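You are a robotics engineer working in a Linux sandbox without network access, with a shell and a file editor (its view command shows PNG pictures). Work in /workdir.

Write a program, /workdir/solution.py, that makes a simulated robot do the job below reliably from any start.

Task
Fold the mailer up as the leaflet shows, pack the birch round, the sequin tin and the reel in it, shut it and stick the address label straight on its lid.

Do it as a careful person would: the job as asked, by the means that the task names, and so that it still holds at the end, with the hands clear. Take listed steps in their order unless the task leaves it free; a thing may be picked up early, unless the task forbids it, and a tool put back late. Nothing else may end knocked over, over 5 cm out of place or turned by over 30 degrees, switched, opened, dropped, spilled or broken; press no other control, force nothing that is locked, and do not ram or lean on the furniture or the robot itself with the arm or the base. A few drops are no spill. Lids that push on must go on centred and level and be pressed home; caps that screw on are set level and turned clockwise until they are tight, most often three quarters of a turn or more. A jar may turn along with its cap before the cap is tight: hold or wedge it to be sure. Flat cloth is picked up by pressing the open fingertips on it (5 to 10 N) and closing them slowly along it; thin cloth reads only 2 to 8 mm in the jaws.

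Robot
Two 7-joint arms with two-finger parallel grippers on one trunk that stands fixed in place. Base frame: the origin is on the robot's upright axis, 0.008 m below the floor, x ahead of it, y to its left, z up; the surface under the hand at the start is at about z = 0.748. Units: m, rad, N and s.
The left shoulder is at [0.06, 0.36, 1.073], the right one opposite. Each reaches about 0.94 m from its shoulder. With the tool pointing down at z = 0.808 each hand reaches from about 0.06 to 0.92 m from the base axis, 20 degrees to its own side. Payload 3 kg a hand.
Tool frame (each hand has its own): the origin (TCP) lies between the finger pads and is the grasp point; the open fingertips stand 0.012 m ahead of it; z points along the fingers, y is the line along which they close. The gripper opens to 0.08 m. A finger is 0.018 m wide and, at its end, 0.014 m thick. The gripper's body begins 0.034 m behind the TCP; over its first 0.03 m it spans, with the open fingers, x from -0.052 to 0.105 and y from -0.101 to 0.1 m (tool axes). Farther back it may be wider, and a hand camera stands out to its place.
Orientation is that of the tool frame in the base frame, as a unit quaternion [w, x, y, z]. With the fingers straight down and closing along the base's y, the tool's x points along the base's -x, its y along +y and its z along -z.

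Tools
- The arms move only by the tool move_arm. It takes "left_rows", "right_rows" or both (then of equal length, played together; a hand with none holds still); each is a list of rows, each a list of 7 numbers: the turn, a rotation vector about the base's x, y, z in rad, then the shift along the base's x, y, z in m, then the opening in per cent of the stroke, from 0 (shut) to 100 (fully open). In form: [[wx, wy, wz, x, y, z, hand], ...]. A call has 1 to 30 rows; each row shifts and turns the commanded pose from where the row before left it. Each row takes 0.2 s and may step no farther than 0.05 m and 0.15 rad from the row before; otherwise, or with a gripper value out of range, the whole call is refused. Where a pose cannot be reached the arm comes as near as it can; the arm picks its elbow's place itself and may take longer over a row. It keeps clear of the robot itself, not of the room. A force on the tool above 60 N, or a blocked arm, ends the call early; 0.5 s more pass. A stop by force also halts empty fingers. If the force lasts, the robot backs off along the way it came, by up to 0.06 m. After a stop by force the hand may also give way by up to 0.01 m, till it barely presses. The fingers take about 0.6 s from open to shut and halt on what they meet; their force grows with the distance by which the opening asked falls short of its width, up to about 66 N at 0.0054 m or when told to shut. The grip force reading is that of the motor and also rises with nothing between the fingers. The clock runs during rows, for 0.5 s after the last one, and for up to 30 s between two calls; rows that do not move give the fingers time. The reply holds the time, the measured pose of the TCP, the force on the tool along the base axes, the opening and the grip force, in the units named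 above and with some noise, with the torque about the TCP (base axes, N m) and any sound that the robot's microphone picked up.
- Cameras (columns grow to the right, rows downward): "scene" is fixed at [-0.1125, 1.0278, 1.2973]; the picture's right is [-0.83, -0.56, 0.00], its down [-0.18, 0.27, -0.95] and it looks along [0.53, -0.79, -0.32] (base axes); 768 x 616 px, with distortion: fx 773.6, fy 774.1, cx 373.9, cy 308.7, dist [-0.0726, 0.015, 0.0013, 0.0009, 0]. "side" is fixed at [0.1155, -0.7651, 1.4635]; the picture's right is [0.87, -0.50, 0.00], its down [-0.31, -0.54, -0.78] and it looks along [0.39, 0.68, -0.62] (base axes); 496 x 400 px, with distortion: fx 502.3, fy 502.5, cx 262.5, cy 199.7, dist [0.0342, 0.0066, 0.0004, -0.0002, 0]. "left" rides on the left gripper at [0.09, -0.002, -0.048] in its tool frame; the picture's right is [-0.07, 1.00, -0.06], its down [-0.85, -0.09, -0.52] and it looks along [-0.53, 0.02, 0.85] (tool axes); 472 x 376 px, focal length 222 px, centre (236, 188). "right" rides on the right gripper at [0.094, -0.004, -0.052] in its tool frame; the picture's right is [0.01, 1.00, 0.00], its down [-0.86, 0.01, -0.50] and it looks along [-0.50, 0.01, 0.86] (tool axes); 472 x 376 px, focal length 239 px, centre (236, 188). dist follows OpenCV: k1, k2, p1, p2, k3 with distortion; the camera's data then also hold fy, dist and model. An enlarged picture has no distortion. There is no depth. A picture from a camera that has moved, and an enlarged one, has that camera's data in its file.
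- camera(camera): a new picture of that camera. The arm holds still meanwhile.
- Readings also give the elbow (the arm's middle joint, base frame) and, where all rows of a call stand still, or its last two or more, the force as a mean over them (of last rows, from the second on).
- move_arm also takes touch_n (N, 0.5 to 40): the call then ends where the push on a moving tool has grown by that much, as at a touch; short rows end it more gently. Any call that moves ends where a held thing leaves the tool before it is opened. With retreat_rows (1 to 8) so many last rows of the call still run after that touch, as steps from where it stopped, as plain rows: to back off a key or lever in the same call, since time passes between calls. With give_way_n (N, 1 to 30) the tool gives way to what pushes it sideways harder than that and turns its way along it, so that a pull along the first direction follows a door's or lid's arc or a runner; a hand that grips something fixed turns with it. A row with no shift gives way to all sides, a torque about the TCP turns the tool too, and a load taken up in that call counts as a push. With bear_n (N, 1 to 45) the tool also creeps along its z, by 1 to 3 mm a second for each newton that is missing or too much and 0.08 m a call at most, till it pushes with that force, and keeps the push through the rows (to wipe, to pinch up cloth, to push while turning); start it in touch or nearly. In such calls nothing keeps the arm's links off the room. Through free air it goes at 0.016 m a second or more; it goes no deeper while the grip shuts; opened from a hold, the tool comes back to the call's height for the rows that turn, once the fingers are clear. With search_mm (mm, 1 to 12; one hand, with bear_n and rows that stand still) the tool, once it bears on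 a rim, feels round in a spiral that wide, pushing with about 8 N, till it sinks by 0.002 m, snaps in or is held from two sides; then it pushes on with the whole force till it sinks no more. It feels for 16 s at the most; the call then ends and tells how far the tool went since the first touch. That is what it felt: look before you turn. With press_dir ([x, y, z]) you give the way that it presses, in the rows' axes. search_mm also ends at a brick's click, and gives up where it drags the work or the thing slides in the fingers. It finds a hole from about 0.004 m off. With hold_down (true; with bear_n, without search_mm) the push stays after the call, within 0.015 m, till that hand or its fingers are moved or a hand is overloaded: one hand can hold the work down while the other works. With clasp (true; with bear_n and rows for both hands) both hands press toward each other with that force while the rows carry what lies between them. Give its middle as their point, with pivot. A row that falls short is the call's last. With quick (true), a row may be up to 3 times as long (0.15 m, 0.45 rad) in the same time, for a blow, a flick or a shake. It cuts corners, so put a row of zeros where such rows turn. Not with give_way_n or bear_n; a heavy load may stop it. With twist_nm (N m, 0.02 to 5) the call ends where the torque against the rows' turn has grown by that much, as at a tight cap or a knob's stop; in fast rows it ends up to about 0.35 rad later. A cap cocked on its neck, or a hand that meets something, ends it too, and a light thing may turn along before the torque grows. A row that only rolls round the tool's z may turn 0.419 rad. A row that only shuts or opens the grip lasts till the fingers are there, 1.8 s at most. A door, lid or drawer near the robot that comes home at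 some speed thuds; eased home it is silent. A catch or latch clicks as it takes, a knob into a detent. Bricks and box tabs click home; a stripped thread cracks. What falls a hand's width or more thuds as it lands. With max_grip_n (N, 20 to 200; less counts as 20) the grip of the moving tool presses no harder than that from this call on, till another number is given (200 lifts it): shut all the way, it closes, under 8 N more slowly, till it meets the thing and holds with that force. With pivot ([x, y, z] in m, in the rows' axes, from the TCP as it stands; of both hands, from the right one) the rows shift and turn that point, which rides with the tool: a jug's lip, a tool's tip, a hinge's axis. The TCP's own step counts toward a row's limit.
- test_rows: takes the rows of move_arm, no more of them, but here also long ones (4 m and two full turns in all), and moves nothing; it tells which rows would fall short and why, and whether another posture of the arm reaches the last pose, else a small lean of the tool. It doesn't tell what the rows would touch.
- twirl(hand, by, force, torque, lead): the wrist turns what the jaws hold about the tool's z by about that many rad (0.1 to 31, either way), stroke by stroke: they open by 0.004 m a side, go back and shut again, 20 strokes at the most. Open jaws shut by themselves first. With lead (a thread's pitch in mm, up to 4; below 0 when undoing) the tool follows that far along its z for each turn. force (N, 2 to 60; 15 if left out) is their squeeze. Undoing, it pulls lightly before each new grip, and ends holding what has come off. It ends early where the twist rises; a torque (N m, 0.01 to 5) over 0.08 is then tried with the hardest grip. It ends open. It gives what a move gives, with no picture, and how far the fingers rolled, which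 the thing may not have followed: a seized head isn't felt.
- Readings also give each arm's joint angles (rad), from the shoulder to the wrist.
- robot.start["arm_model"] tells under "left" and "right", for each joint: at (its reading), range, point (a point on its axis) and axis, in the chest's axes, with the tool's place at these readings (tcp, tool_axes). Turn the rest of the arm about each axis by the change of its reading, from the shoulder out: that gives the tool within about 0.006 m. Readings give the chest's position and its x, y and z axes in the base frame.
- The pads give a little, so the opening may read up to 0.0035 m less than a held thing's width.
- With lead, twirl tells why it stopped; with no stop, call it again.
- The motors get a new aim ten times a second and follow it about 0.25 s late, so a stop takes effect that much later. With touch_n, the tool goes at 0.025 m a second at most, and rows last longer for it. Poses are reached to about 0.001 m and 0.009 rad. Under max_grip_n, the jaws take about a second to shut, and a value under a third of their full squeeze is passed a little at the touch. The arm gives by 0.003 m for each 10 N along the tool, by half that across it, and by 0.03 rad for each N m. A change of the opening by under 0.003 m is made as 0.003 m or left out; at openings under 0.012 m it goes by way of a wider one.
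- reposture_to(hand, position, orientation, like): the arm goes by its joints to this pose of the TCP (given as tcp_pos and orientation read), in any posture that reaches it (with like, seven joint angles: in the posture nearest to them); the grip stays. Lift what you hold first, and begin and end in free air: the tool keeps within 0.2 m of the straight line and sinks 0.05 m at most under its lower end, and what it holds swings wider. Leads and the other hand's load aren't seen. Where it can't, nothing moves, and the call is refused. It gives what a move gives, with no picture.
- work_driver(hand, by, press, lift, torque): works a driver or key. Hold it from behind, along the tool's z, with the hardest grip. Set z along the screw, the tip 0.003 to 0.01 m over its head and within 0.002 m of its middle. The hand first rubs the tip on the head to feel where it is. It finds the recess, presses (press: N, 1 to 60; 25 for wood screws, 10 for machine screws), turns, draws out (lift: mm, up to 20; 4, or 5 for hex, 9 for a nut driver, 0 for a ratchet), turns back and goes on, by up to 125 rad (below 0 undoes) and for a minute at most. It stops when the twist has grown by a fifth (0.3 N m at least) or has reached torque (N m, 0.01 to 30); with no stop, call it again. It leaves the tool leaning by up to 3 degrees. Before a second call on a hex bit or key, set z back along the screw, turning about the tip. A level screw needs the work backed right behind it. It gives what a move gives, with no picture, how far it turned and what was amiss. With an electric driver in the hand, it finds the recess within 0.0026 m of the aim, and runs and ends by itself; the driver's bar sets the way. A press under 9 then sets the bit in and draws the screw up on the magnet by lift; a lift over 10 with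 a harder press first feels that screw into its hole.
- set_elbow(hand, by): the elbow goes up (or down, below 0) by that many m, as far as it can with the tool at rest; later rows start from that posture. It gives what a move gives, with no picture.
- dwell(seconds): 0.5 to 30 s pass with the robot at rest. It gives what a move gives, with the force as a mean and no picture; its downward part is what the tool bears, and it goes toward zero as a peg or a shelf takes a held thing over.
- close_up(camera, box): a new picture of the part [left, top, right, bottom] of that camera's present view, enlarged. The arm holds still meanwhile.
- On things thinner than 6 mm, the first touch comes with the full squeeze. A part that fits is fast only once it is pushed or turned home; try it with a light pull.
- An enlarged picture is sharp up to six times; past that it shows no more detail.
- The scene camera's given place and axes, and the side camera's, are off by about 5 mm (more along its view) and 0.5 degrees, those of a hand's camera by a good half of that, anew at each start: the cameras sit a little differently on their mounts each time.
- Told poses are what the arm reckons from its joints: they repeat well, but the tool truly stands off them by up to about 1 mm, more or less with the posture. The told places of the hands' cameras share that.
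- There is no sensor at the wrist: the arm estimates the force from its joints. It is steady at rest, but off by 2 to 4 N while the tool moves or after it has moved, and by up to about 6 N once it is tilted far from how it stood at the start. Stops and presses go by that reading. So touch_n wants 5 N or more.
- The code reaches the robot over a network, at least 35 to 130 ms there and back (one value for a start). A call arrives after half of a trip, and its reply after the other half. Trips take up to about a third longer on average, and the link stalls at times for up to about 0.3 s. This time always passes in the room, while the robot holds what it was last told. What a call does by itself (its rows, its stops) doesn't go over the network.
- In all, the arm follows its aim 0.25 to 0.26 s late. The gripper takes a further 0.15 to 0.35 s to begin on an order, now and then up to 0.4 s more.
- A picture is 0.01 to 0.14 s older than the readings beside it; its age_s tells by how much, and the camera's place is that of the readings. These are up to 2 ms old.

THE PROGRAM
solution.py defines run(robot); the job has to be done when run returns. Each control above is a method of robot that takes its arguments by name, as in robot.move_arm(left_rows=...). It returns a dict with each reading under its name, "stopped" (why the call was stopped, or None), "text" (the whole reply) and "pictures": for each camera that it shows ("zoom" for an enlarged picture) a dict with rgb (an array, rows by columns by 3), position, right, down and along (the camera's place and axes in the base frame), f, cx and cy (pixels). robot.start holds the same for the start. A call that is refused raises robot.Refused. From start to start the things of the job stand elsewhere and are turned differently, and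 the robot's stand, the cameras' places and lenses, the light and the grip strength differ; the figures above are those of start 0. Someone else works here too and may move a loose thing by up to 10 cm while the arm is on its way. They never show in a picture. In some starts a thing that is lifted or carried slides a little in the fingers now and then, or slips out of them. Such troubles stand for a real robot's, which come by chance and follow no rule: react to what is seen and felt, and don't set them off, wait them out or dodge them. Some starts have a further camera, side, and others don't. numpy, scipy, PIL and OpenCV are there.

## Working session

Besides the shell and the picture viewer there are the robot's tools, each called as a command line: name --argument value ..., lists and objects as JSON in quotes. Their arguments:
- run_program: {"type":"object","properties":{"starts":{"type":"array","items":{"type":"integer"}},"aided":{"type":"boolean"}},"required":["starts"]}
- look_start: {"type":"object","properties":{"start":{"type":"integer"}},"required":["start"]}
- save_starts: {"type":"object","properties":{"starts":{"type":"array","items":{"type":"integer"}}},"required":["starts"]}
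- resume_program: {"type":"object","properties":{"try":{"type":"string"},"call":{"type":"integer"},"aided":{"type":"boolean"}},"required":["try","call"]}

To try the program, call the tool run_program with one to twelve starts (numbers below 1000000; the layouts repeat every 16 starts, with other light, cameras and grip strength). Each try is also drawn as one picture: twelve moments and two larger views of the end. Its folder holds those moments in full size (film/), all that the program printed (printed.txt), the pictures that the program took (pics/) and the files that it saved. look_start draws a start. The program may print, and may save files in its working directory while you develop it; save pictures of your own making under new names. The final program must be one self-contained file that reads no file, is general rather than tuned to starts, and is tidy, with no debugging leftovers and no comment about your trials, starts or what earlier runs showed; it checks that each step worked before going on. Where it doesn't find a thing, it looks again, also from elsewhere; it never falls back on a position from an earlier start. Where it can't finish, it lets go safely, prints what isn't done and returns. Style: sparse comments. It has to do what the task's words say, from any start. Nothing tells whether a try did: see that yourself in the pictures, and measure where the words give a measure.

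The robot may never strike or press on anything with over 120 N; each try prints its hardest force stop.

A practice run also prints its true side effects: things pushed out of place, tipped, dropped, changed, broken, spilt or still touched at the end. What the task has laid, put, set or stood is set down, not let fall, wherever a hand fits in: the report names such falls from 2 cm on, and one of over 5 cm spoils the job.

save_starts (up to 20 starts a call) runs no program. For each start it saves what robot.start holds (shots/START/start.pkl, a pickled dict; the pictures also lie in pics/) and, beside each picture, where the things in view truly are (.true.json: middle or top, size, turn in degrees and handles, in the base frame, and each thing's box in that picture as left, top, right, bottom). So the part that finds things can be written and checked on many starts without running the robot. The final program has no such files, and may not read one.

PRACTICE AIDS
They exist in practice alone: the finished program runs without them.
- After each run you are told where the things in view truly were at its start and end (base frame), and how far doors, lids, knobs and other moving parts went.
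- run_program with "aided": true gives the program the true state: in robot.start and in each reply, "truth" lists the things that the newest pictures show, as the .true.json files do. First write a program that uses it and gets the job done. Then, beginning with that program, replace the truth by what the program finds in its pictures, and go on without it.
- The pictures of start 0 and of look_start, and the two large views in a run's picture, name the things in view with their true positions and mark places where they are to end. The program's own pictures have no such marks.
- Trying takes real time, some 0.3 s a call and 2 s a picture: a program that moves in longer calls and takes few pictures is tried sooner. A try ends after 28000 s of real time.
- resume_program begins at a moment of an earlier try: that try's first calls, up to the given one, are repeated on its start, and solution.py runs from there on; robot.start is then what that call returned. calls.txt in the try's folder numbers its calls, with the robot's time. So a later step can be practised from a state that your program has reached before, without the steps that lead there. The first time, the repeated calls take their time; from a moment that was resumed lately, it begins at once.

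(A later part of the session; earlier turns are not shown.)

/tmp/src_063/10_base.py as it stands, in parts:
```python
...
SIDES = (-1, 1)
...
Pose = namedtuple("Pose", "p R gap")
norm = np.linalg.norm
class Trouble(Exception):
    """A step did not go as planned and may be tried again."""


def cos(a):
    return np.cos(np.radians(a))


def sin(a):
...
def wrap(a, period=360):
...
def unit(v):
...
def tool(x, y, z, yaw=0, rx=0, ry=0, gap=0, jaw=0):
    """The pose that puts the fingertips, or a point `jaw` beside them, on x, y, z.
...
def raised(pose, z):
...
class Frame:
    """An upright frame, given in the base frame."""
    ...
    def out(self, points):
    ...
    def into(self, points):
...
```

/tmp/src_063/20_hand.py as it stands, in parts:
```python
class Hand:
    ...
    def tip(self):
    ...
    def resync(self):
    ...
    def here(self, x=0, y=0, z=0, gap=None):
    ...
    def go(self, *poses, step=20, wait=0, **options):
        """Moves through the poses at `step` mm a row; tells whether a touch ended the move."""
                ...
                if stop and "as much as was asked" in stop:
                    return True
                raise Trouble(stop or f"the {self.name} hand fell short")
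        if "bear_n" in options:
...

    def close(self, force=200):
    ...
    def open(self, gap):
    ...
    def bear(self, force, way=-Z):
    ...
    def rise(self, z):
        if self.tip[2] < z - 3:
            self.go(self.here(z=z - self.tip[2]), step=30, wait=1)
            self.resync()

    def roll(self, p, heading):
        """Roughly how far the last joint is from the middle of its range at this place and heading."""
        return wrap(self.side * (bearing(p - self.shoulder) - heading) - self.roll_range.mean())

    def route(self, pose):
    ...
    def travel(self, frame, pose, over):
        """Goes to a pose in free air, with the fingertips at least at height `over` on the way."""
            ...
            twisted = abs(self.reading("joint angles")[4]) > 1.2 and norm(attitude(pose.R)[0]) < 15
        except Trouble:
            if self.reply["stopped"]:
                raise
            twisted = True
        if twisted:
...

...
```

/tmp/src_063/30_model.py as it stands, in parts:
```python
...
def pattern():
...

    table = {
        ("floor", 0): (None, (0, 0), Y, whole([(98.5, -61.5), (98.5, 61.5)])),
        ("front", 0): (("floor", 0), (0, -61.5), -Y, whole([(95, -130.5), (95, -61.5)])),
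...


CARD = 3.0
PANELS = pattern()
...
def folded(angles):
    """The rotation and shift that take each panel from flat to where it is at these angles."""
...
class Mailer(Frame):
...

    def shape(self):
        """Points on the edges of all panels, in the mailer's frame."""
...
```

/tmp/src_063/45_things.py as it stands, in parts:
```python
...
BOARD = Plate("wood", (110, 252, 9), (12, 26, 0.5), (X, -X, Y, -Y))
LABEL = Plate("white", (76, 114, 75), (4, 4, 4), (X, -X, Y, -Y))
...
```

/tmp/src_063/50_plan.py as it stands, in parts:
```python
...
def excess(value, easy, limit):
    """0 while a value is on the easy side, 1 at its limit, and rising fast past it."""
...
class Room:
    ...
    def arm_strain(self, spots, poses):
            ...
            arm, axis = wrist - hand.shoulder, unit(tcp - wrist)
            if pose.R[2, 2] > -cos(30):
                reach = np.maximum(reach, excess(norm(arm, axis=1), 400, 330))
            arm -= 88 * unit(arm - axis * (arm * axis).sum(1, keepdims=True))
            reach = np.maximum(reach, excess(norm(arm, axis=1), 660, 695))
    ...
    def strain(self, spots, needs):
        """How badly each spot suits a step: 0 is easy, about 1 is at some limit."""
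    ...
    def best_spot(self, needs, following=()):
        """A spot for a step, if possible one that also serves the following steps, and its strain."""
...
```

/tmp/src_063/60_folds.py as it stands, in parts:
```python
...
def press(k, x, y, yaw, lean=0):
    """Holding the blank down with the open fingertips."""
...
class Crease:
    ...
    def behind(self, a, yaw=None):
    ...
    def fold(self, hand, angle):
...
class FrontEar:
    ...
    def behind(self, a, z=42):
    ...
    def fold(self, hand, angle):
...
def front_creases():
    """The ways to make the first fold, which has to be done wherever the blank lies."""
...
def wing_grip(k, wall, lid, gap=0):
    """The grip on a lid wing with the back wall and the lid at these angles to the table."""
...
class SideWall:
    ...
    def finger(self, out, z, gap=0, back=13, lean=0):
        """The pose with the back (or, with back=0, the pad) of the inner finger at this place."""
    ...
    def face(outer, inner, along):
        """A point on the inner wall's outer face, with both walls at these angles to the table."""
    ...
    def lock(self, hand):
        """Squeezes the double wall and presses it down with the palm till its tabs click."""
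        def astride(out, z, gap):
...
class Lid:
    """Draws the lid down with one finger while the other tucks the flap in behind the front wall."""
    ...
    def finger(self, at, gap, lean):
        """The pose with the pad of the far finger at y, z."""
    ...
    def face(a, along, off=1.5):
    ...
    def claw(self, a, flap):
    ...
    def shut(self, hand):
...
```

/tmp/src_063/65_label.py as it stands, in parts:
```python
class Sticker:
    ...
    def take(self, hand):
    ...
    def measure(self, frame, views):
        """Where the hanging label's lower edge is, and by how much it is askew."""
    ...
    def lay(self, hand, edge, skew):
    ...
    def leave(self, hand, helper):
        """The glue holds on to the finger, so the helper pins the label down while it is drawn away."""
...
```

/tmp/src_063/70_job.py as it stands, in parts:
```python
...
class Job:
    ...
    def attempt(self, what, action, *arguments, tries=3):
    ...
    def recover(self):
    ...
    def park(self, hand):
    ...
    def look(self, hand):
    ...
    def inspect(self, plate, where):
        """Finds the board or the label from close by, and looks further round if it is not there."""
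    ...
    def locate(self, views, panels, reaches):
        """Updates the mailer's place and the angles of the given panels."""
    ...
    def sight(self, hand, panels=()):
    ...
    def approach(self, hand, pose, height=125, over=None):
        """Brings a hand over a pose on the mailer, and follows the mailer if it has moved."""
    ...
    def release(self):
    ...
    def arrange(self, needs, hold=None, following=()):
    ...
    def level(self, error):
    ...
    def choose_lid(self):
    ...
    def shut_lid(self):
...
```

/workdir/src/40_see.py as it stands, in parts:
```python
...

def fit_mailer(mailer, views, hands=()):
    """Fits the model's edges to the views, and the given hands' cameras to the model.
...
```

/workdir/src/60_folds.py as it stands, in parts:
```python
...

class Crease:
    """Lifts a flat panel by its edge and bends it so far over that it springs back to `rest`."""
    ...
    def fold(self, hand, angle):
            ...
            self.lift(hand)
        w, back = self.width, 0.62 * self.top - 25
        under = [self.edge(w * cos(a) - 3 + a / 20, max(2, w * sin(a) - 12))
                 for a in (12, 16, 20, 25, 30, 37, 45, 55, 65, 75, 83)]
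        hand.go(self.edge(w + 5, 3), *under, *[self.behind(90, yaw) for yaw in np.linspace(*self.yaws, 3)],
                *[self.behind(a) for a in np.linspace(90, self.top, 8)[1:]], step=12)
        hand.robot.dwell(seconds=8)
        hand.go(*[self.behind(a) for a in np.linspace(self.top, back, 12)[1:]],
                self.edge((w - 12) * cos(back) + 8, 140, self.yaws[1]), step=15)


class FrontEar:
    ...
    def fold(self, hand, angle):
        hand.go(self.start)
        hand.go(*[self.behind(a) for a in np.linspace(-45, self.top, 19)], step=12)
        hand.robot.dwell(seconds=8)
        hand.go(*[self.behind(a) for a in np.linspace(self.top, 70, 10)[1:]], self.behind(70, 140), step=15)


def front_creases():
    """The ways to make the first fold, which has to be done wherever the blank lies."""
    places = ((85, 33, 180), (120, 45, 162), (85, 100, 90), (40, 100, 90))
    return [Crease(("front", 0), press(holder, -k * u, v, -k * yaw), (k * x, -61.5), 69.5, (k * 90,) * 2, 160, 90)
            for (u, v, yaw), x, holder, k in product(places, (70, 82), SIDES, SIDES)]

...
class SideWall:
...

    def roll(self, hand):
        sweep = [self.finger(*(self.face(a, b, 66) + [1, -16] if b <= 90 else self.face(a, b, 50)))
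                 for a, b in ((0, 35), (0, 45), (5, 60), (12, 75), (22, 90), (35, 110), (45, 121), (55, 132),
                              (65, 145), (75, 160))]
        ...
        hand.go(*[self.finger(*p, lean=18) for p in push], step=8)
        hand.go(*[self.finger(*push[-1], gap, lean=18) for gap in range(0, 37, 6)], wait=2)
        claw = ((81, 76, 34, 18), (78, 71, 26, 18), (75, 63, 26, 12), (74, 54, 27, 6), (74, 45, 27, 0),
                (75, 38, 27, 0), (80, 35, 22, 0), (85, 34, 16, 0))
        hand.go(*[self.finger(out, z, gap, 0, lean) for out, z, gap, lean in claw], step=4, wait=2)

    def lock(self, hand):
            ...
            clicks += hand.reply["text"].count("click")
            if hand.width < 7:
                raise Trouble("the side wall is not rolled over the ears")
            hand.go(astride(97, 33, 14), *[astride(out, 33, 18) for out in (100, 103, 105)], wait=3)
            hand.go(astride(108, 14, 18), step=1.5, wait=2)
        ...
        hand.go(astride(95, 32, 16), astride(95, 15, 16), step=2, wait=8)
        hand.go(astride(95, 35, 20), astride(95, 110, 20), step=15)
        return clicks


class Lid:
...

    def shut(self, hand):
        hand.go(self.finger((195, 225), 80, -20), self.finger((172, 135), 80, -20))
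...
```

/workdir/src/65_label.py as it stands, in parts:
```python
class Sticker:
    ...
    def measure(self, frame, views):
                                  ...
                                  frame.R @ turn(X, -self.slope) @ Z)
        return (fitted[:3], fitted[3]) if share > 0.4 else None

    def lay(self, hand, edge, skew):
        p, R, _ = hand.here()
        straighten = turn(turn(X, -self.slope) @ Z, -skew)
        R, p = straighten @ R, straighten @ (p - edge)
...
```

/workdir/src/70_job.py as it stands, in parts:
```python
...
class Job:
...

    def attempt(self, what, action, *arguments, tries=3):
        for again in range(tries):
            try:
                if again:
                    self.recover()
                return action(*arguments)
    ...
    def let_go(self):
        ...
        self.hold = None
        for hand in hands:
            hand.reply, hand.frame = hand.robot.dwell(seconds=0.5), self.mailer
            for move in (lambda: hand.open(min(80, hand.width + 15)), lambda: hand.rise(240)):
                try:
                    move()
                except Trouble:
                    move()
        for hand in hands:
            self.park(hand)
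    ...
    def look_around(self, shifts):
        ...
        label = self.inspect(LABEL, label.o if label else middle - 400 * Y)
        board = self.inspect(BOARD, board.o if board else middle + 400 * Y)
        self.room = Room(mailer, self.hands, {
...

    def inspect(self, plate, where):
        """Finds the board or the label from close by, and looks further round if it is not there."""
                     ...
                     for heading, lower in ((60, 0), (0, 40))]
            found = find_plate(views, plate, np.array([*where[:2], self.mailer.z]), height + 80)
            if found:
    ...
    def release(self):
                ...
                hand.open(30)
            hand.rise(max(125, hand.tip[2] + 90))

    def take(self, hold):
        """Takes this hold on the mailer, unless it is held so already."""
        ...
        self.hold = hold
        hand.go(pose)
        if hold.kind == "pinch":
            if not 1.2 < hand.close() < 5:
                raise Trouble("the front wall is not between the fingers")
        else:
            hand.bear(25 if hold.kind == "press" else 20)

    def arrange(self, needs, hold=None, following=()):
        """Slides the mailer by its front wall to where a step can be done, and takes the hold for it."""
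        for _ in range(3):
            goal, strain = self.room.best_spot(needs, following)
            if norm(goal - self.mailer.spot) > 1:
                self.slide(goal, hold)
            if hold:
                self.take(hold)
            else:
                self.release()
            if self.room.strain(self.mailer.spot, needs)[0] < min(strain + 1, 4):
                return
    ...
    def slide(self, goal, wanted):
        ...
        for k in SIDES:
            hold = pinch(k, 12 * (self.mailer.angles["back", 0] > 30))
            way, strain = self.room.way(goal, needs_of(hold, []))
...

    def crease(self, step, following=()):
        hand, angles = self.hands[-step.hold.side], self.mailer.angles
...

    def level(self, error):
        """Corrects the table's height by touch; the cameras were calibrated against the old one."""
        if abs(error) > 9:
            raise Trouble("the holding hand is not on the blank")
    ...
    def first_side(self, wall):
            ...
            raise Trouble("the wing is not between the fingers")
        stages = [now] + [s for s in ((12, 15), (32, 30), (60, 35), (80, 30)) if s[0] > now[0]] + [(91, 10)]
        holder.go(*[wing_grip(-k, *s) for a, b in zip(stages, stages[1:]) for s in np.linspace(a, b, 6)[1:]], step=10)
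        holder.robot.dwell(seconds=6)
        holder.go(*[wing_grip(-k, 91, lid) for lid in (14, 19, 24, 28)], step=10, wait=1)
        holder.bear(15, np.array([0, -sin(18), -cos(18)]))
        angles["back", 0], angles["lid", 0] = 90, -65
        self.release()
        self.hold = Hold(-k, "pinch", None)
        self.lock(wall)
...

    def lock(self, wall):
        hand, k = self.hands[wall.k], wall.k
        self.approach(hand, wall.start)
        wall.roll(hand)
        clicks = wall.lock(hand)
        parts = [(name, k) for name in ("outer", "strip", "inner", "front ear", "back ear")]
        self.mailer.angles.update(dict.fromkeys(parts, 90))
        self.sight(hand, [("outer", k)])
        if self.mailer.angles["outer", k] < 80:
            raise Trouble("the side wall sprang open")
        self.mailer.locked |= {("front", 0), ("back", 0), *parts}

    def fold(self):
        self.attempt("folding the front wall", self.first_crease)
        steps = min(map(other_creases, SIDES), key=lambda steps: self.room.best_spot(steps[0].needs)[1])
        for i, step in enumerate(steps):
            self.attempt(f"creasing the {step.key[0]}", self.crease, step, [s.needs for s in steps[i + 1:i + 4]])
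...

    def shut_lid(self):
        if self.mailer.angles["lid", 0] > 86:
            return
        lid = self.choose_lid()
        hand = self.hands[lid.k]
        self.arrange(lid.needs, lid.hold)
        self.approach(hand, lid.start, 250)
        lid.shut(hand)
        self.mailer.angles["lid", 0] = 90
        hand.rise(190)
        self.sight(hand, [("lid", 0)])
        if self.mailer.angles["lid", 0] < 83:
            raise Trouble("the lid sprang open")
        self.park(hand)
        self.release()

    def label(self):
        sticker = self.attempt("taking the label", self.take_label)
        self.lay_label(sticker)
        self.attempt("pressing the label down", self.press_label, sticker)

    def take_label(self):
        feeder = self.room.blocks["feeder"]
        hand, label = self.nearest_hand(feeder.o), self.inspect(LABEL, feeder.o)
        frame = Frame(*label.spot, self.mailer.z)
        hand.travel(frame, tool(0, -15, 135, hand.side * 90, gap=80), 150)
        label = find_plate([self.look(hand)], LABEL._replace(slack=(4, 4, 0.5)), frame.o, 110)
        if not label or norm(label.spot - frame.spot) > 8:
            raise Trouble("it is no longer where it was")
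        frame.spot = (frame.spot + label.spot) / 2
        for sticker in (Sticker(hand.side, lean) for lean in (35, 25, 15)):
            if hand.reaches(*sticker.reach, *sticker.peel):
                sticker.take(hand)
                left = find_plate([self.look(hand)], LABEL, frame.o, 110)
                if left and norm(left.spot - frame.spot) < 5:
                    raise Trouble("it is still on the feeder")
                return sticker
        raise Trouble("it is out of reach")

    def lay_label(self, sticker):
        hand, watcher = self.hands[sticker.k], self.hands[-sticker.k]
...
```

```bash
cd /workdir; for s in 96 97 98 100; do V=1 dev/l.sh 063_start$s | grep -B1 -E " \. lock " | grep " roll " | cut -c1-110; done
python3 - <<'E'
def sub(p,*pairs):
    s=open('src/'+p).read()
    for a,b in pairs:
        assert s.count(a)==1,(p,a,s.count(a))
        s=s.replace(a,b)
    open('src/'+p,'w').write(s)
def between(p,a,b,new):
    s=open('src/'+p).read(); i=s.index(a); j=s.index(b,i) if b else len(s); open('src/'+p,'w').write(s[:i]+new+s[j:])
import inspect
open('dev/ed.py','w').write('''def sub(p,*pairs):
    s=open('/workdir/src/'+p).read()
    for a,b in pairs:
        assert s.count(a)==1,(p,a,s.count(a))
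        s=s.replace(a,b)
    open('/workdir/src/'+p,'w').write(s)
def between(p,a,b,new):
    s=open('/workdir/src/'+p).read(); i=s.index(a); j=s.index(b,i) if b else len(s); open('/workdir/src/'+p,'w').write(s[:i]+new+s[j:])
''')
sub('10_base.py',('''may be tried again."""
''','''may be tried again."""


class FellShort(Trouble):
    """An arm could not reach a pose."""
'''))
sub('20_hand.py',('''raise Trouble(stop or f"the {self.name} hand fell short")''','''raise Trouble(stop) if stop else FellShort(f"the {self.name} hand fell short")'''),
('''        if self.tip[2] < z - 3:
            self.go(self.here(z=z - self.tip[2]), step=30, wait=1)
            self.resync()
''','''        if self.tip[2] < z - 3:
            try:
                self.go(self.here(z=z - self.tip[2]), step=30, wait=1)
            except FellShort:
                x, y, _ = 60 * unit(self.frame.into(self.shoulder) - self.tip)
                self.go(self.here(x, y, z - self.tip[2]), wait=1)
            self.resync()
'''),
('''        except Trouble:
            if self.reply["stopped"]:
                raise
            twisted = True''','''        except FellShort:
            twisted = True'''))
sub('30_model.py',('("floor", 0): (None, (0, 0), Y,','("floor", 0): (None, (0, 61.5), -Y,'),
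('''    def shape(self):''','''    def settle(self):
        """Let go before a side is locked, the back wall springs half open and the lid tips the mailer back."""
        if not self.locked:
            if self.angles["back", 0] > 60:
                self.angles["back", 0], self.angles["lid", 0] = 42, -35
            self.angles["floor", 0] = 0.43 * self.angles["back", 0]

    def shape(self):'''))
sub('40_see.py',('''def fit_mailer(''','''def lid_angle(mailer, view):
    """Seen from behind, the front edge of a nearly shut lid is where the red ends."""
    angles = np.arange(35.0, 100)
    edges = [[(x, 61.5 - 122 * sin(a), 72 + 122 * cos(a)) for x in range(-80, 81, 8)] for a in angles]
    red = view.sample(view.red, view.project(mailer.out(edges)))
    return angles[1 + np.nansum(red[2:] - red[:-2], 1).argmax()]


def fit_mailer('''))
sub('50_plan.py',('''            if pose.R[2, 2] > -cos(30):
                reach = np.maximum(reach, excess(norm(arm, axis=1), 400, 330))
''','''            cramped = (400, 330) if pose.R[2, 2] > -cos(30) else (375, 320)
            reach = np.maximum(reach, excess(norm(arm, axis=1), *cramped))
'''))
sub('60_folds.py',('''class Crease:''','''def overbend(hand, behind, start, top):
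    """Pushes a panel as far toward `top` as the arm can, lets the crease set and follows the panel back.

    Returns the angle that it reached, and that at which the finger is clear of the panel again.
    """
    angles = np.linspace(start, top, int((top - start) / 11) + 2)
    with suppress(FellShort):
        hand.go(*map(behind, angles), step=12)
    top = min(angles, key=lambda a: norm(behind(a).p - hand.here().p))
    clear = 0.62 * top - 24
    hand.robot.dwell(seconds=8)
    hand.go(*map(behind, np.linspace(top, clear, 11)[1:]), step=15)
    return top, clear


class Crease:'''),
("        w, back = self.width, 0.62 * self.top - 25\n","        w = self.width\n"),
('''for yaw in np.linspace(*self.yaws, 3)],
                *[self.behind(a) for a in np.linspace(90, self.top, 8)[1:]], step=12)
        hand.robot.dwell(seconds=8)
        hand.go(*[self.behind(a) for a in np.linspace(self.top, back, 12)[1:]],
                self.edge((w - 12) * cos(back) + 8, 140, self.yaws[1]), step=15)
''','''for yaw in np.linspace(*self.yaws, 3)], step=12)
        top, clear = overbend(hand, self.behind, 90, self.top)
        hand.go(self.edge((w - 12) * cos(clear) + 8, 140, self.yaws[1]))
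        return top
'''),
('''        hand.go(*[self.behind(a) for a in np.linspace(-45, self.top, 19)], step=12)
        hand.robot.dwell(seconds=8)
        hand.go(*[self.behind(a) for a in np.linspace(self.top, 70, 10)[1:]], self.behind(70, 140), step=15)
''','''        top, clear = overbend(hand, self.behind, -45, self.top)
        hand.go(self.behind(clear, 140))
        return top
'''),
('''(85, 100, 90), (40, 100, 90))
    return [Crease(("front", 0), press(holder, -k * u, v, -k * yaw), (k * x, -61.5), 69.5, (k * 90,) * 2, 160, 90)
            for (u, v, yaw), x, holder, k in product(places, (70, 82), SIDES, SIDES)]''','''(85, 100, 90), (60, 150, 90))
    return [Crease(("front", 0), press(-k, -k * u, v, -k * yaw), (k * x, -61.5), 69.5, (k * 90,) * 2, 160, 90)
            for (u, v, yaw), x, k in product(places, (70, 82), SIDES)]'''),
('''    def roll(self, hand):
''','''    def roll(self, hand):
        """Tells whether the wall went over without jamming."""
'''),
('''        hand.go(*[self.finger(*push[-1], gap, lean=18) for gap in range(0, 37, 6)], wait=2)
''','''        # The jaws lag behind the arm, so they open in rows of their own.
        spreading = [self.finger(*push[-1] - [0, max(0, gap - 21) / 3], gap, lean=18) for gap in (0, 13, 21, 29, 36)]
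        hand.go(*[pose for a, b in zip(spreading, spreading[1:]) for pose in (a._replace(gap=b.gap), b)])
'''),
('''        hand.go(*[self.finger(out, z, gap, 0, lean) for out, z, gap, lean in claw], step=4, wait=2)''',
'''        return not hand.go(*[self.finger(out, z, gap, 0, lean) for out, z, gap, lean in claw], step=4, touch_n=30)'''),
('''            if hand.width < 7:
                raise Trouble("the side wall is not rolled over the ears")
''','''            if hand.width < 7:
                return False
'''),
('''        hand.go(astride(95, 35, 20), astride(95, 110, 20), step=15)
        return clicks
''','''        return True
'''))
between('60_folds.py','    def shut(self, hand):',None,'''    def shut(self, hand, angle):
        draw = {-60: self.finger((172, 135), 80, -20)}
        draw.update({a: self.finger(self.face(a, 120) - [5, 15], 80, -20) for a in (-45, -35, -25)})
        draw.update({a: self.finger(self.face(a, along), 80, lean)
                     for a, along, lean in ((-10, 100, -20), (5, 95, -15), (20, 88, -10), (35, 80, -4))})
        first, *rest = [pose for a, pose in draw.items() if a >= min(angle - 20, 35)]
        hand.go(first._replace(p=first.p + [0, 23, 90]), first)
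        hand.go(first, *rest, step=10)
        for angles in (((42, 80), (45, 90), (47, 100), (49, 108), (51, 113)),
                       ((55, 113), (59, 112), (63, 110), (66, 108))):
            if norm(hand.force) > 15:
                raise Trouble("the lid jams")
            hand.go(*[self.claw(max(a, angle), flap) for a, flap in angles], step=4.5, wait=3)
        hand.go(*[self.finger(self.face(68, 78), gap, lean) for gap, lean in ((60, 20), (70, 12), (80, 5))],
                *[self.finger(self.face(a, 78), 80, 0) for a in (72, 78, 84)], step=4, wait=1)
        self.wedge(hand)

    @staticmethod
    def wedge(hand):
        """Presses the lid home and draws it forward, so that the front wall grips its flap."""
        hand.go(hand.here(z=60 - hand.tip[2]), step=2, touch_n=10)
        hand.go(hand.here(y=-5, z=-3), step=1, wait=3)


''')
sub('70_job.py',
('''        for hand in hands:
            hand.reply, hand.frame = hand.robot.dwell(seconds=0.5), self.mailer
            for move in (lambda: hand.open(min(80, hand.width + 15)), lambda: hand.rise(240)):
                try:
                    move()
                except Trouble:
                    move()
''','''        for hand in 2 * hands:
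            hand.reply, hand.frame = hand.robot.dwell(seconds=0.5), self.mailer
            if hand.tip[2] < 200:
                with suppress(Trouble):
                    hand.open(min(80, hand.width + 15))
                    hand.rise(240)
        self.mailer.settle()
'''),
('''        board = self.inspect(BOARD, board.o if board else middle + 400 * Y)''','''        board = self.inspect(BOARD, board.o if board else middle + 400 * Y, views)'''),
('''    def inspect(self, plate, where):''','''    def inspect(self, plate, where, earlier=()):'''),
('''found = find_plate(views, plate, np.array''','''found = find_plate([*earlier, *views], plate, np.array'''),
("> 0.42:","> 0.48:"),("abs(error) > 9","abs(error) > 12"),
('''            hand.rise(max(125, hand.tip[2] + 90))
''','''            hand.rise(max(125, hand.tip[2] + 90))
            self.mailer.settle()
'''),
('''        hand.go(pose)
        if hold.kind == "pinch":
            if not 1.2 < hand.close() < 5:
                raise Trouble("the front wall is not between the fingers")
        else:
            hand.bear(25 if hold.kind == "press" else 20)
''','''        if hold.kind == "pinch":
            self.pinch_front(hand, pose)
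        else:
            hand.go(pose)
            hand.bear(25 if hold.kind == "press" else 20)

    def pinch_front(self, hand, pose):
        """Grips the front wall, also if it leans; the palm rights a mailer that has tipped back."""
        R, t = folded(self.mailer.angles)["front", 0]
        astray = (R @ PANELS["front", 0].outline[0] + t - PANELS["front", 0].hinge)[1]
        pose = Pose(pose.p - 11 * Z * (self.mailer.angles["floor", 0] > 5), pose.R, min(80, pose.gap + abs(astray)))
        beside = pose._replace(p=pose.p + 0.7 * astray * Y)
        hand.go(raised(beside, 125), beside, pose, step=15)
        if not 1.2 < hand.close() < 5:
            raise Trouble("the front wall is not between the fingers")
        self.mailer.angles["floor", 0] = 0
'''),
('''12 * (self.mailer.angles["back", 0] > 30)''','''12 * bool(self.mailer.locked)'''),
('''+ [(91, 10)]''','''+ [(95, 10)]'''),
('''wing_grip(-k, 91, lid)''','''wing_grip(-k, 95, lid)'''),
('''        holder.bear(15, np.array([0, -sin(18), -cos(18)]))
        angles["back", 0], angles["lid", 0] = 90, -65
        self.release()
''','''        holder.bear(20, np.array([0, -sin(18), -cos(18)]))
        self.release()
        angles["floor", 0], angles["back", 0], angles["lid", 0] = 0, 90, -65
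'''))
between('70_job.py','    def crease(self','    def level(','''    def bend(self, step):
        hand, angles = self.hands[-step.hold.side], self.mailer.angles
        self.approach(hand, step.start)
        reached = step.fold(hand, angles[step.key])
        angles[step.key] = step.rest - 0.62 * (step.top - reached)
        # The front wall's ears spring outward as it is bent over.
        ears = [key for key, panel in PANELS.items() if panel.parent == step.key]
        angles.update(dict.fromkeys(ears, -30 * (reached > 150)))
        self.sight(hand, [step.key, *ears])

    def crease(self, step, following=()):
        for done in range(4):
            short = step.rest - self.mailer.angles[step.key]
            if short < 4:
                return
            if done == 3:
                raise Trouble("it does not stay up")
            if done and short < 30:
                step.top = min(170, step.top + short / 0.62)
            self.arrange(step.needs, step.hold, following)
            self.bend(step)

    def first_crease(self):
        """The blank can only be slid by its front wall, so that is raised where it lies, as far as there is room."""
        steps, angles = front_creases(), self.mailer.angles
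        if angles["front", 0] < 48:
            step = min(steps, key=lambda step: self.room.strain(self.mailer.spot, step.needs)[0])
            self.take(step.hold)
            self.level(self.hands[step.hold.side].tip[2] - CARD)
            self.bend(step)
        if angles["front", 0] < 48:
            raise Trouble("it does not stay up")
        self.crease(min(steps[:2], key=lambda step: self.room.best_spot(step.needs)[1]))

''')
between('70_job.py','    def lock(self, wall):','    def fold(self):','''    def lock(self, wall):
        hand, angles = self.hands[wall.k], self.mailer.angles
        parts = [(name, wall.k) for name in ("outer", "strip", "inner", "front ear", "back ear")]
        for _ in range(3):
            self.approach(hand, wall.start)
            done = wall.roll(hand) and wall.lock(hand)
            hand.open(max(20, hand.width))
            hand.rise(125)
            angles.update(zip(parts, (90, 90, 90, 90, 90) if done else (38, 5, 50, 85, 85)))
            self.sight(hand, parts[:1])
            if angles[parts[0]] > 80:
                self.mailer.locked |= {("front", 0), ("back", 0), *parts}
                return
        raise Trouble("the side wall springs open")

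''')
between('70_job.py','    def shut_lid(self):','    def take_label(','''    def shut_lid(self):
        lid, angles = self.choose_lid(), self.mailer.angles
        hand = self.hands[lid.k]
        if angles["lid", 0] < 68:
            self.arrange(lid.needs, lid.hold)
            self.approach(hand, lid.start, 250)
            lid.shut(hand, angles["lid", 0])
            angles["lid", 0] = 88
            hand.rise(150)
            self.release()
        self.seat_lid(hand)

    def seat_lid(self, hand):
        """Looks whether the lid stays shut, and wedges it again if it stands ajar."""
        self.park(self.hands[-hand.side])
        for _ in range(4):
            hand.travel(self.mailer, tool(hand.side * 70, 60, 200, hand.side * 90, gap=80), 150)
            self.sight(hand, [("lid", 0)])
            angle = self.mailer.angles["lid", 0] = lid_angle(self.mailer, self.view)
            if angle > 86:
                return
            if angle < 68:
                break
            self.wedge_lid(hand)
        raise Trouble("the lid does not stay shut")

    def wedge_lid(self, hand):
        hand.travel(self.mailer, tool(-45, -20, 100, hand.side * 90), 150)
        hand.close()
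        Lid.wedge(hand)

    def label(self):
        sticker = self.attempt("taking the label", self.take_label)
        self.lay_label(sticker)
        self.attempt("pressing the label down", self.press_label, sticker)

''')
between('70_job.py','    def lay_label(',None,'''    def aim_label(self, sticker):
        """Holds the label over the lid while the other hand looks how it hangs."""
        hand, watcher = self.hands[sticker.k], self.hands[-sticker.k]
        self.park(watcher)
        hand.travel(self.mailer, tool(*sticker.place[:2], 215, sticker.k * 90), 215)
        hand.go(sticker.hover, step=10, wait=4)
        views, before = [], Frame(*self.mailer.spot, self.mailer.z)
        for pose in sticker.watch:
            watcher.travel(before, pose, 215)
            views.append(self.look(watcher))
        self.locate(views, (), (0, 120))
        if norm(self.mailer.spot - before.spot) > 15:
            raise Trouble("the mailer has moved")
        return sticker.measure(before, views)

    def lay_label(self, sticker):
        hand = self.hands[sticker.k]
        hand.go(tool(0, 30, 215, sticker.k * 90))
        edge, skew = self.attempt("aiming the label", self.aim_label, sticker, tries=4, keep_hold=True)
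        try:
            sticker.lay(hand, edge, skew)
            sticker.leave(hand, self.hands[-sticker.k])
        except Trouble as trouble:
            print(f"laying the label: {trouble}")
            self.recover()

    def press_label(self, sticker):
        hand = self.hands[sticker.k]
        self.park(self.hands[-sticker.k])
        self.approach(hand, tool(*sticker.place, gap=80), 150)
        for dy in (42, 0, -30, -46):
            dab = tool(*sticker.place + dy * Y, gap=28)
            hand.go(raised(dab, 115), raised(dab, 80))
            hand.go(raised(dab, 62), step=1.5, touch_n=8)
            hand.robot.dwell(seconds=1)
            hand.go(raised(dab, 115))
        self.wedge_lid(hand)
        self.seat_lid(hand)
        side = self.view
        self.approach(hand, tool(*sticker.place + 40 * Y, gap=80), 170)
        label = find_plate([side, self.view], LABEL._replace(size=(76, 114, 72), slack=(4, 4, 1)), self.mailer.o, 140)
        if not label or abs(wrap(label.spot[2] - self.mailer.spot[2], 180)) > 5:
            raise Trouble("it is not seen lying straight on the lid")

''')
sub('70_job.py',("*arguments, tries=3):","*arguments, tries=3, keep_hold=False):"),("                if again:\n","                if again and not keep_hold:\n"))
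sub('65_label.py',('''        return (fitted[:3], fitted[3]) if share > 0.4 else None
''','''        if share < 0.4:
            raise Trouble("it is not seen in the fingers")
        return fitted[:3], fitted[3]
'''),('''        p, R, _ = hand.here()
''','''        p, R, _ = self.hover
'''))
E
cat >> dev/tail.py <<'E'
_lid = lid_angle
def lid_angle(m, v):
    r = _lid(m, v); log("  lid", r, true_angles().get(("lid", 0))); return r
E
dev/b.sh </dev/null; python3 dev/t4.py runs/063_start10[0-3] runs/063_start9[6-9] | awk '$1!=p{print} {p=$1}' | cut -c1-120; python3 dev/t2.py 'runs/063_start10[23]' | cut -c1-600;python3 dev/t2.py 'runs/063_start9[68]' | cut -c1-600; python3 dev/pv.py 063_start100 $(grep -m1 "PRINT pressing" runs/063_start100/log.txt | awk '{print $1-1}')
```

```text
253 . roll l[-90.3 -11.1 39. ] F[8 0 11] w18.4 M[475 -119 -95]t0 FW=87 LOW=90 LWT=27 LIW=134
283 . roll r[88.6 -11.7 39. ] F[-8 -1 11] w19.0 M[490 -21 -90]t0 ROW=90 RWT=24 RIW=136
219 . roll l[-90.4 -12.5 37.5] F[5 -2 11] w18.2 M[474 -39 -90]t0 LOW=90 LWT=29 LIW=133
249 . roll r[89.9 -11.9 37.9] F[-6 -3 9] w18.5 M[470 39 -90]t0 ROW=90 RWT=27 RIW=134
246 . roll r[88.4 -11. 39.7] F[-9 3 7] w18.5 M[466 0 -90]t0 ROW=90 RWT=24 RIW=136
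276 . roll l[-89.1 -9.7 39.3] F[6 0 11] w18.0 M[460 -40 -90]t0 LOW=90 LWT=27 LIW=134
276 . roll l[-88.3 -10.3 38.6] F[7 -1 8] w20.6 M[455 1 -90]t0 LOW=90 LWT=22 LIW=136
310 . roll r[88.3 -11.2 37.8] F[-8 -1 8] w20.6 M[460 79 -90]t0 ROW=90 RWT=21 RIW=137
tart100 -70.0 1 (85, 33, 9, 180) tot 2.5 arm [0.] [0. 0. 0. 0.] [101.   56.4 281.7]
tart101 -70.0 1 (60, 150, 9, 90) tot 0.1 arm [0.] [0. 0. 0. 0.] [ 20.8 140.7 137.4]
tart102 -70.0 1 (85, 33, 9, 180) tot 0.0 arm [0.] [0. 0. 0. 0.] [101.4  75.7 189.3]
tart103 -82.0 1 (120, 45, 9, 162) tot 3.8 arm [1.6] [0.1 0.  0.  0. ] [215.1  69.3  82.2]
start96 -70.0 1 (85, 100, 9, 90) tot 0.0 arm [0.] [0. 0. 0. 0.] [ 88.3 191.1 133.3]
start97 -70.0 1 (85, 33, 9, 180) tot 0.0 arm [0.] [0. 0. 0. 0.] [ 28.  122.2 295.1]
runs/063_start102 front -70.0 holder 1 0.0 | fl0 2.3 [ 570 -170  -50] w0.5/0.5 | wi-1 0.1 [ 560 -130  -75] w0.1/0.1 | ba-1 0.1 | in-1 0.1 | fr-1 0.1 | wi1 0.1 | ba1 0.1 | in1 0.0 [ 560  -50 -100] w0.0/0.0 | fr1 0.0 | side-1 0.1 [ 580 -130 -110] w0.0/0.0 | side2 0.0 [590 -20 -90] w0.0/0.0 | lid1 0.3 [ 580 -250  -95] w0.0/0.8 18
runs/063_start103 front -82.0 holder 1 3.8 | fl0 0.1 [ 420 -110  -85] w2.2/2.2 | wi1 0.0 | ba1 0.0 | in1 0.0 [ 500 -150  -80] w0.0/0.0 | fr1 0.0 | wi-1 0.0 | ba-1 0.0 | in-1 0.1 | fr-1 0.0 | side1 0.0 [ 450 -110  -85] w0.0/0.0 | side2 0.0 [ 500 -110  -80] w0.0/0.0 | lid1 0.0 [ 500 -120  -90] w0.0/0.0 27
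runs/063_start96 front -70.0 holder 1 0.0 | fl0 0.3 [ 420 -100  -90] w0.3/0.4 | wi1 0.1 | ba1 0.1 | in1 0.0 [ 610  -30 -100] w0.1/0.1 | fr1 0.0 | wi-1 0.0 [ 490 -140  -85] w0.0/0.0 | ba-1 0.0 | in-1 0.0 | fr-1 0.0 | side-1 0.0 | side2 0.0 [480 -20 -90] w0.0/0.0 | lid1 0.0 [490 -90 -90] w0.0/0.0 33Traceback (most recent call last):
  File "/workdir/dev/t4.py", line 3, in <module>
    j=world(r); m=j.mailer; R=j.room; seen=set()
  File "<string>", line 7, in world
AttributeError: 'NoneType' object has no attribute 'spot'
Traceback (most recent call last):
  File "/workdir/dev/t2.py", line 10, in <module>
    j=world(r); m=j.mailer; R=j.room; t=time.time()
  File "/workdir/dev/t2.py", line 7, in world
    j.room=Room(m,j.hands,{"board": Block(board.spot, (*board.size[:2], 26)),"feeder": Block((*label.out([0, 15, 0])[:2], label.spot[2]), (120, 144, 77)),"leaflet": Block((*foot.out([0, 75, 0])[:2], foot.spot[2]), (425, 200, 265))})
                                          ^^^^^^^^^^
AttributeError: 'NoneType' object has no attribute 'spot'
```

View /workdir/v/a.png

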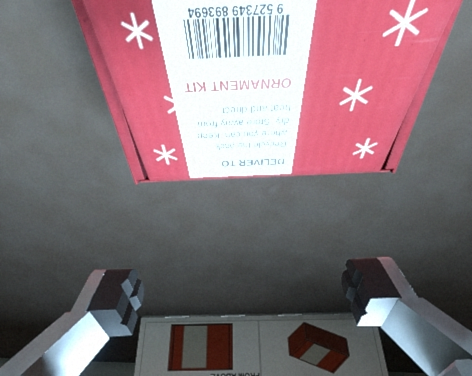

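```bash
cd /workdir && wc src/*.py && cat src/10_base.py src/20_hand.py src/30_model.py
```

```text
  115   446  3096 src/10_base.py
  133   592  5699 src/20_hand.py
   75   454  3432 src/30_model.py
  256  1613 12918 src/40_see.py
  106   667  5562 src/45_things.py
  101   703  5467 src/50_plan.py
  239  1697 11824 src/60_folds.py
   77   573  4115 src/65_label.py
  541  2678 25916 src/70_job.py
   15    67   587 src/90_run.py
 1658  9490 78616 total
"""Folds the mailer, packs the three goods, shuts the lid and sticks the label on it.

Lengths are in mm and angles in degrees, except in the robot's own calls.
The mailer's frame lies on the table under the middle of its floor, x to the
right and y toward the lid. A side k is -1 for left and +1 for right.
"""
from collections import namedtuple
from contextlib import suppress
from itertools import product

import cv2
import numpy as np
from scipy import ndimage
from scipy.optimize import least_squares, linear_sum_assignment
from scipy.spatial import ConvexHull
from scipy.spatial.distance import cdist
from scipy.spatial.transform import Rotation

X, Y, Z = np.eye(3)
SIDES = (-1, 1)
TIP = 12
DOWN = np.array([[0.0, -1, 0], [-1, 0, 0], [0, 0, -1]])

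Pose = namedtuple("Pose", "p R gap")
norm = np.linalg.norm


class Trouble(Exception):
    """A step did not go as planned and may be tried again."""


class FellShort(Trouble):
    """An arm could not reach a pose."""


def cos(a):
    return np.cos(np.radians(a))


def sin(a):
    return np.sin(np.radians(a))


def bearing(v):
    return np.degrees(np.arctan2(v[..., 1], v[..., 0]))


def wrap(a, period=360):
    return (a + period / 2) % period - period / 2


def unit(v):
    return v / (norm(v, axis=-1, keepdims=True) + 1e-12)


def turn(axis, angle=1.0):
    return cv2.Rodrigues(np.radians(angle) * np.asarray(axis, float))[0]


def tool(x, y, z, yaw=0, rx=0, ry=0, gap=0, jaw=0):
    """The pose that puts the fingertips, or a point `jaw` beside them, on x, y, z.

    At yaw 0 the jaws close along x and the camera is on the -y side.
    """
    R = turn(X, rx) @ turn(Y, ry) @ turn(Z, yaw) @ DOWN
    return Pose(np.array([x, y, z]) - R @ [0, jaw, TIP], R, gap)


def raised(pose, z):
    return pose._replace(p=np.array([*pose.p[:2], z + TIP]))


def attitude(R):
    """Splits a tool's orientation into its lean and the heading of its camera."""
    axis = np.cross(-Z, R[:, 2])
    lean = unit(axis) * np.degrees(np.arctan2(norm(axis), -R[2, 2]))
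    return lean, bearing(-turn(lean).T @ R[:, 0])


class Frame:
    """An upright frame, given in the base frame."""

    def __init__(self, x=0.0, y=0.0, yaw=0.0, z=0.0):
        self.spot, self.z = np.array([x, y, yaw], float), z

    @property
    def o(self):
        return np.array([*self.spot[:2], self.z])

    @property
    def R(self):
        return turn(Z, self.spot[2])

    def out(self, points):
        return np.asarray(points) @ self.R.T + self.o

    def into(self, points):
        return (np.asarray(points) - self.o) @ self.R

    def place(self, pose):
        return Pose(self.out(pose.p), self.R @ pose.R, pose.gap)


def spread(spots, points):
    """Where local points lie for each of many spots (x, y, yaw): spots by points by 3."""
    x, y, yaw = np.asarray(spots, np.float32).T[..., None]
    u, v, w = np.asarray(points, np.float32).T
    c, s = cos(yaw), sin(yaw)
    return np.stack([x + c * u - s * v, y + s * u + c * v, w + 0 * x], -1)


def grid(*axes):
    return np.stack(np.meshgrid(*axes, indexing="ij"), -1).reshape(-1, len(axes))


class Hand:
    """One arm. Poses are given in `frame`, that of the thing it is working on."""

    def __init__(self, robot, side):
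        self.robot, self.side = robot, side
        self.name = "right" if side > 0 else "left"
        self.reply = robot.start
        model = robot.start["arm_model"][self.name]
        self.shoulder = 1000 * np.add(robot.start["chest position"], model["point"][0])
        self.roll_range = np.degrees(model["range"][6])
        self.frame = Frame()
        self.aim = self.measured()
        self.mount = np.zeros(6)

    def reading(self, what):
        return np.array(self.reply[f"{self.name}_{what}"], float)

    def measured(self):
        R = Rotation.from_quat(np.roll(self.reading("orientation"), -1)).as_matrix()
        return Pose(1000 * self.reading("tcp_pos"), R, self.width)

    @property
    def width(self):
        return 1000 * float(self.reading("gripper_width"))

    @property
    def tip(self):
        p, R, _ = self.measured()
        return self.frame.into(p + TIP * R[:, 2])

    @property
    def force(self):
        return self.reading("wrist_force") @ self.frame.R

    def resync(self):
        self.aim = self.measured()._replace(gap=self.aim.gap)

    def here(self, x=0, y=0, z=0, gap=None):
        p, R, now = self.aim
        return Pose(self.frame.into(p) + [x, y, z], self.frame.R.T @ R, now if gap is None else gap)

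    def rows(self, poses, step, spin_step=0.14):
        poses, rows = [self.aim, *map(self.frame.place, poses)], []
        for last, pose in zip(poses, poses[1:]):
            spin, shift = Rotation.from_matrix(pose.R @ last.R.T).as_rotvec(), pose.p - last.p
            n = max(1, int(np.ceil(max(norm(shift) / step, norm(spin) / spin_step) - 1e-6)))
            rows += [[*spin / n, *shift / n / 1000, np.clip(pose.gap / 0.8, 0, 100)]] * n
        return np.array(rows).tolist()

    def reaches(self, *poses):
        return "fall short" not in self.robot.test_rows(**{f"{self.name}_rows": self.rows(poses, 500, 2)})["text"]

    def go(self, *poses, step=20, wait=0, **options):
        """Moves through the poses at `step` mm a row; tells whether a touch ended the move."""
        rows, self.aim = self.rows(poses, step), self.frame.place(poses[-1])
        rows += [[0] * 6 + rows[-1][6:]] * wait
        for i in range(0, len(rows), 30):
            self.reply = self.robot.move_arm(**{f"{self.name}_rows": rows[i:i + 30]}, **options)
            stop = self.reply["stopped"]
            if stop or "out of reach" in self.reply["text"]:
                self.resync()
                if stop and "as much as was asked" in stop:
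                    return True
                raise Trouble(stop) if stop else FellShort(f"the {self.name} hand fell short")
        if "bear_n" in options:
            self.resync()
        return False

    def close(self, force=200):
        self.go(self.here(gap=0), wait=6, max_grip_n=force)
        return self.width

    def open(self, gap):
        self.go(self.here(gap=gap), wait=4)

    def bear(self, force, way=-Z):
        self.go(self.here(), wait=7, bear_n=force, hold_down=True, press_dir=(self.frame.R @ way).tolist())

    def rise(self, z):
        if self.tip[2] < z - 3:
            try:
                self.go(self.here(z=z - self.tip[2]), step=30, wait=1)
            except FellShort:
                x, y, _ = 60 * unit(self.frame.into(self.shoulder) - self.tip)
                self.go(self.here(x, y, z - self.tip[2]), wait=1)
            self.resync()

    def roll(self, p, heading):
        """Roughly how far the last joint is from the middle of its range at this place and heading."""
        return wrap(self.side * (bearing(p - self.shoulder) - heading) - self.roll_range.mean())

    def route(self, pose):
        """Steps to a pose that turn the hand the way round that the wrist allows."""
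        ends = []
        for p, R, _ in (self.here(), pose):
            lean, heading = attitude(R)
            heading += self.frame.spot[2]
            at = self.frame.out(p)
            heading = bearing(at - self.shoulder) - self.side * (self.roll_range.mean() + self.roll(at, heading))
            ends.append(np.r_[p, lean, heading - self.frame.spot[2] - 90])
        change = ends[1] - ends[0]
        n = int(max(norm(change[:3]) / 42, norm(change[3:]) / 7.5)) + 2
        return [Pose(v[:3], turn(v[3:6]) @ turn(Z, v[6]) @ DOWN, pose.gap) for v in np.linspace(*ends, n)[1:]]

    def travel(self, frame, pose, over):
        """Goes to a pose in free air, with the fingertips at least at height `over` on the way."""
        self.frame = frame
        self.rise(over)
        above = raised(pose, max(over, pose.p[2] - TIP))
        try:
            self.go(*self.route(above), step=45, wait=1)
            twisted = abs(self.reading("joint angles")[4]) > 1.2 and norm(attitude(pose.R)[0]) < 15
        except FellShort:
            twisted = True
        if twisted:
            self.reposture(above)
        if norm(above.p - pose.p) > 1:
            self.go(pose, step=25, wait=1)
        self.resync()

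    def reposture(self, pose, like=None):
        p, R, _ = self.frame.place(pose)
        roll = self.roll(p, attitude(R)[1]) + self.roll_range.mean()
        like = like or [self.side * np.radians(bearing(p - self.shoulder)), 0, 0, 2.3, 0, 1.0, np.radians(roll)]
        try:
            self.reply = self.robot.reposture_to(
                hand=self.name, position=(p / 1000).tolist(), like=[float(q) for q in like],
                orientation=np.roll(Rotation.from_matrix(R).as_quat(), 1).tolist())
        except self.robot.Refused as refusal:
            raise Trouble(str(refusal))
        self.resync()


Panel = namedtuple("Panel", "parent hinge outward outline")


def pattern():
    """The mailer's panels as they lie flat, each with a point of its hinge."""
    def whole(half):
        return half + [(-x, y) for x, y in half[::-1]]

    table = {
        ("floor", 0): (None, (0, 61.5), -Y, whole([(98.5, -61.5), (98.5, 61.5)])),
        ("front", 0): (("floor", 0), (0, -61.5), -Y, whole([(95, -130.5), (95, -61.5)])),
        ("back", 0): (("floor", 0), (0, 61.5), Y, whole([(95, 61.5), (95, 130.5)])),
        ("lid", 0): (("back", 0), (0, 130.5), Y, whole([(87, 130.5), (87, 250.5)])),
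        ("flap", 0): (("lid", 0), (0, 250.5), Y, whole([(82, 250.5), (82, 294), (76, 306), (64, 312.5)])),
    }
    for k in SIDES:
        for name, parent, outline in (
            ("front ear", ("front", 0), [(95, -128), (128, -126.5), (152, -113), (152, -66), (95, -64.5)]),
            ("back ear", ("back", 0), [(95, 64.5), (152, 66), (152, 113), (128, 126.5), (95, 128)]),
            ("wing", ("lid", 0), [(87, 131.5), (108, 139), (126, 154), (146.5, 183), (146.5, 222), (87, 243)]),
            ("outer", ("floor", 0), [(98.5, -63), (167.5, -63), (167.5, 63), (98.5, 63)]),
            ("strip", ("outer", k), [(167.5, -58.5), (174, -58.5), (174, 58.5), (167.5, 58.5)]),
            ("inner", ("strip", k), [(174, -58.5), (240.5, -56), (240.5, 56), (174, 58.5)]),
        ):
            table[name, k] = (parent, (k * outline[0][0], 0), k * X, [(k * x, y) for x, y in outline[::k]])
    return {key: Panel(parent, np.array([*hinge, CARD / 2]), outward, np.array([(*p, CARD / 2) for p in outline]))
            for key, (parent, hinge, outward, outline) in table.items()}


CARD = 3.0
PANELS = pattern()


def rim(outline, spacing, margin=0):
    """Points along an anticlockwise level outline, and the outward normals there."""
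    points, normals = [], []
    for a, b in zip(outline, np.roll(outline, -1, 0)):
        length = norm(b - a)
        if length > 2 * margin:
            for s in np.linspace(margin, length - margin, int((length - 2 * margin) / spacing) + 2):
                points.append(a + (b - a) * s / length)
                normals.append(np.cross(b - a, Z) / length)
    return np.array(points), np.array(normals)


def folded(angles):
    """The rotation and shift that take each panel from flat to where it is at these angles."""
    moves = {None: (np.eye(3), np.zeros(3))}
    for key, panel in PANELS.items():
        R, t = moves[panel.parent]
        fold = turn(np.cross(panel.outward, Z), angles[key])
        moves[key] = R @ fold, t + R @ (panel.hinge - fold @ panel.hinge)
    del moves[None]
    return moves


class Mailer(Frame):
    def __init__(self, *place):
        super().__init__(*place)
        self.angles = dict.fromkeys(PANELS, 0.0)
        self.locked = set()

    def settle(self):
        """Let go before a side is locked, the back wall springs half open and the lid tips the mailer back."""
        if not self.locked:
            if self.angles["back", 0] > 60:
                self.angles["back", 0], self.angles["lid", 0] = 42, -35
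            self.angles["floor", 0] = 0.43 * self.angles["back", 0]

    def shape(self):
        """Points on the edges of all panels, in the mailer's frame."""
        points = [rim(PANELS[key].outline, 35)[0] @ R.T + t for key, (R, t) in folded(self.angles).items()]
        return np.unique(np.round(np.vstack(points) / 4) * 4, axis=0)
```

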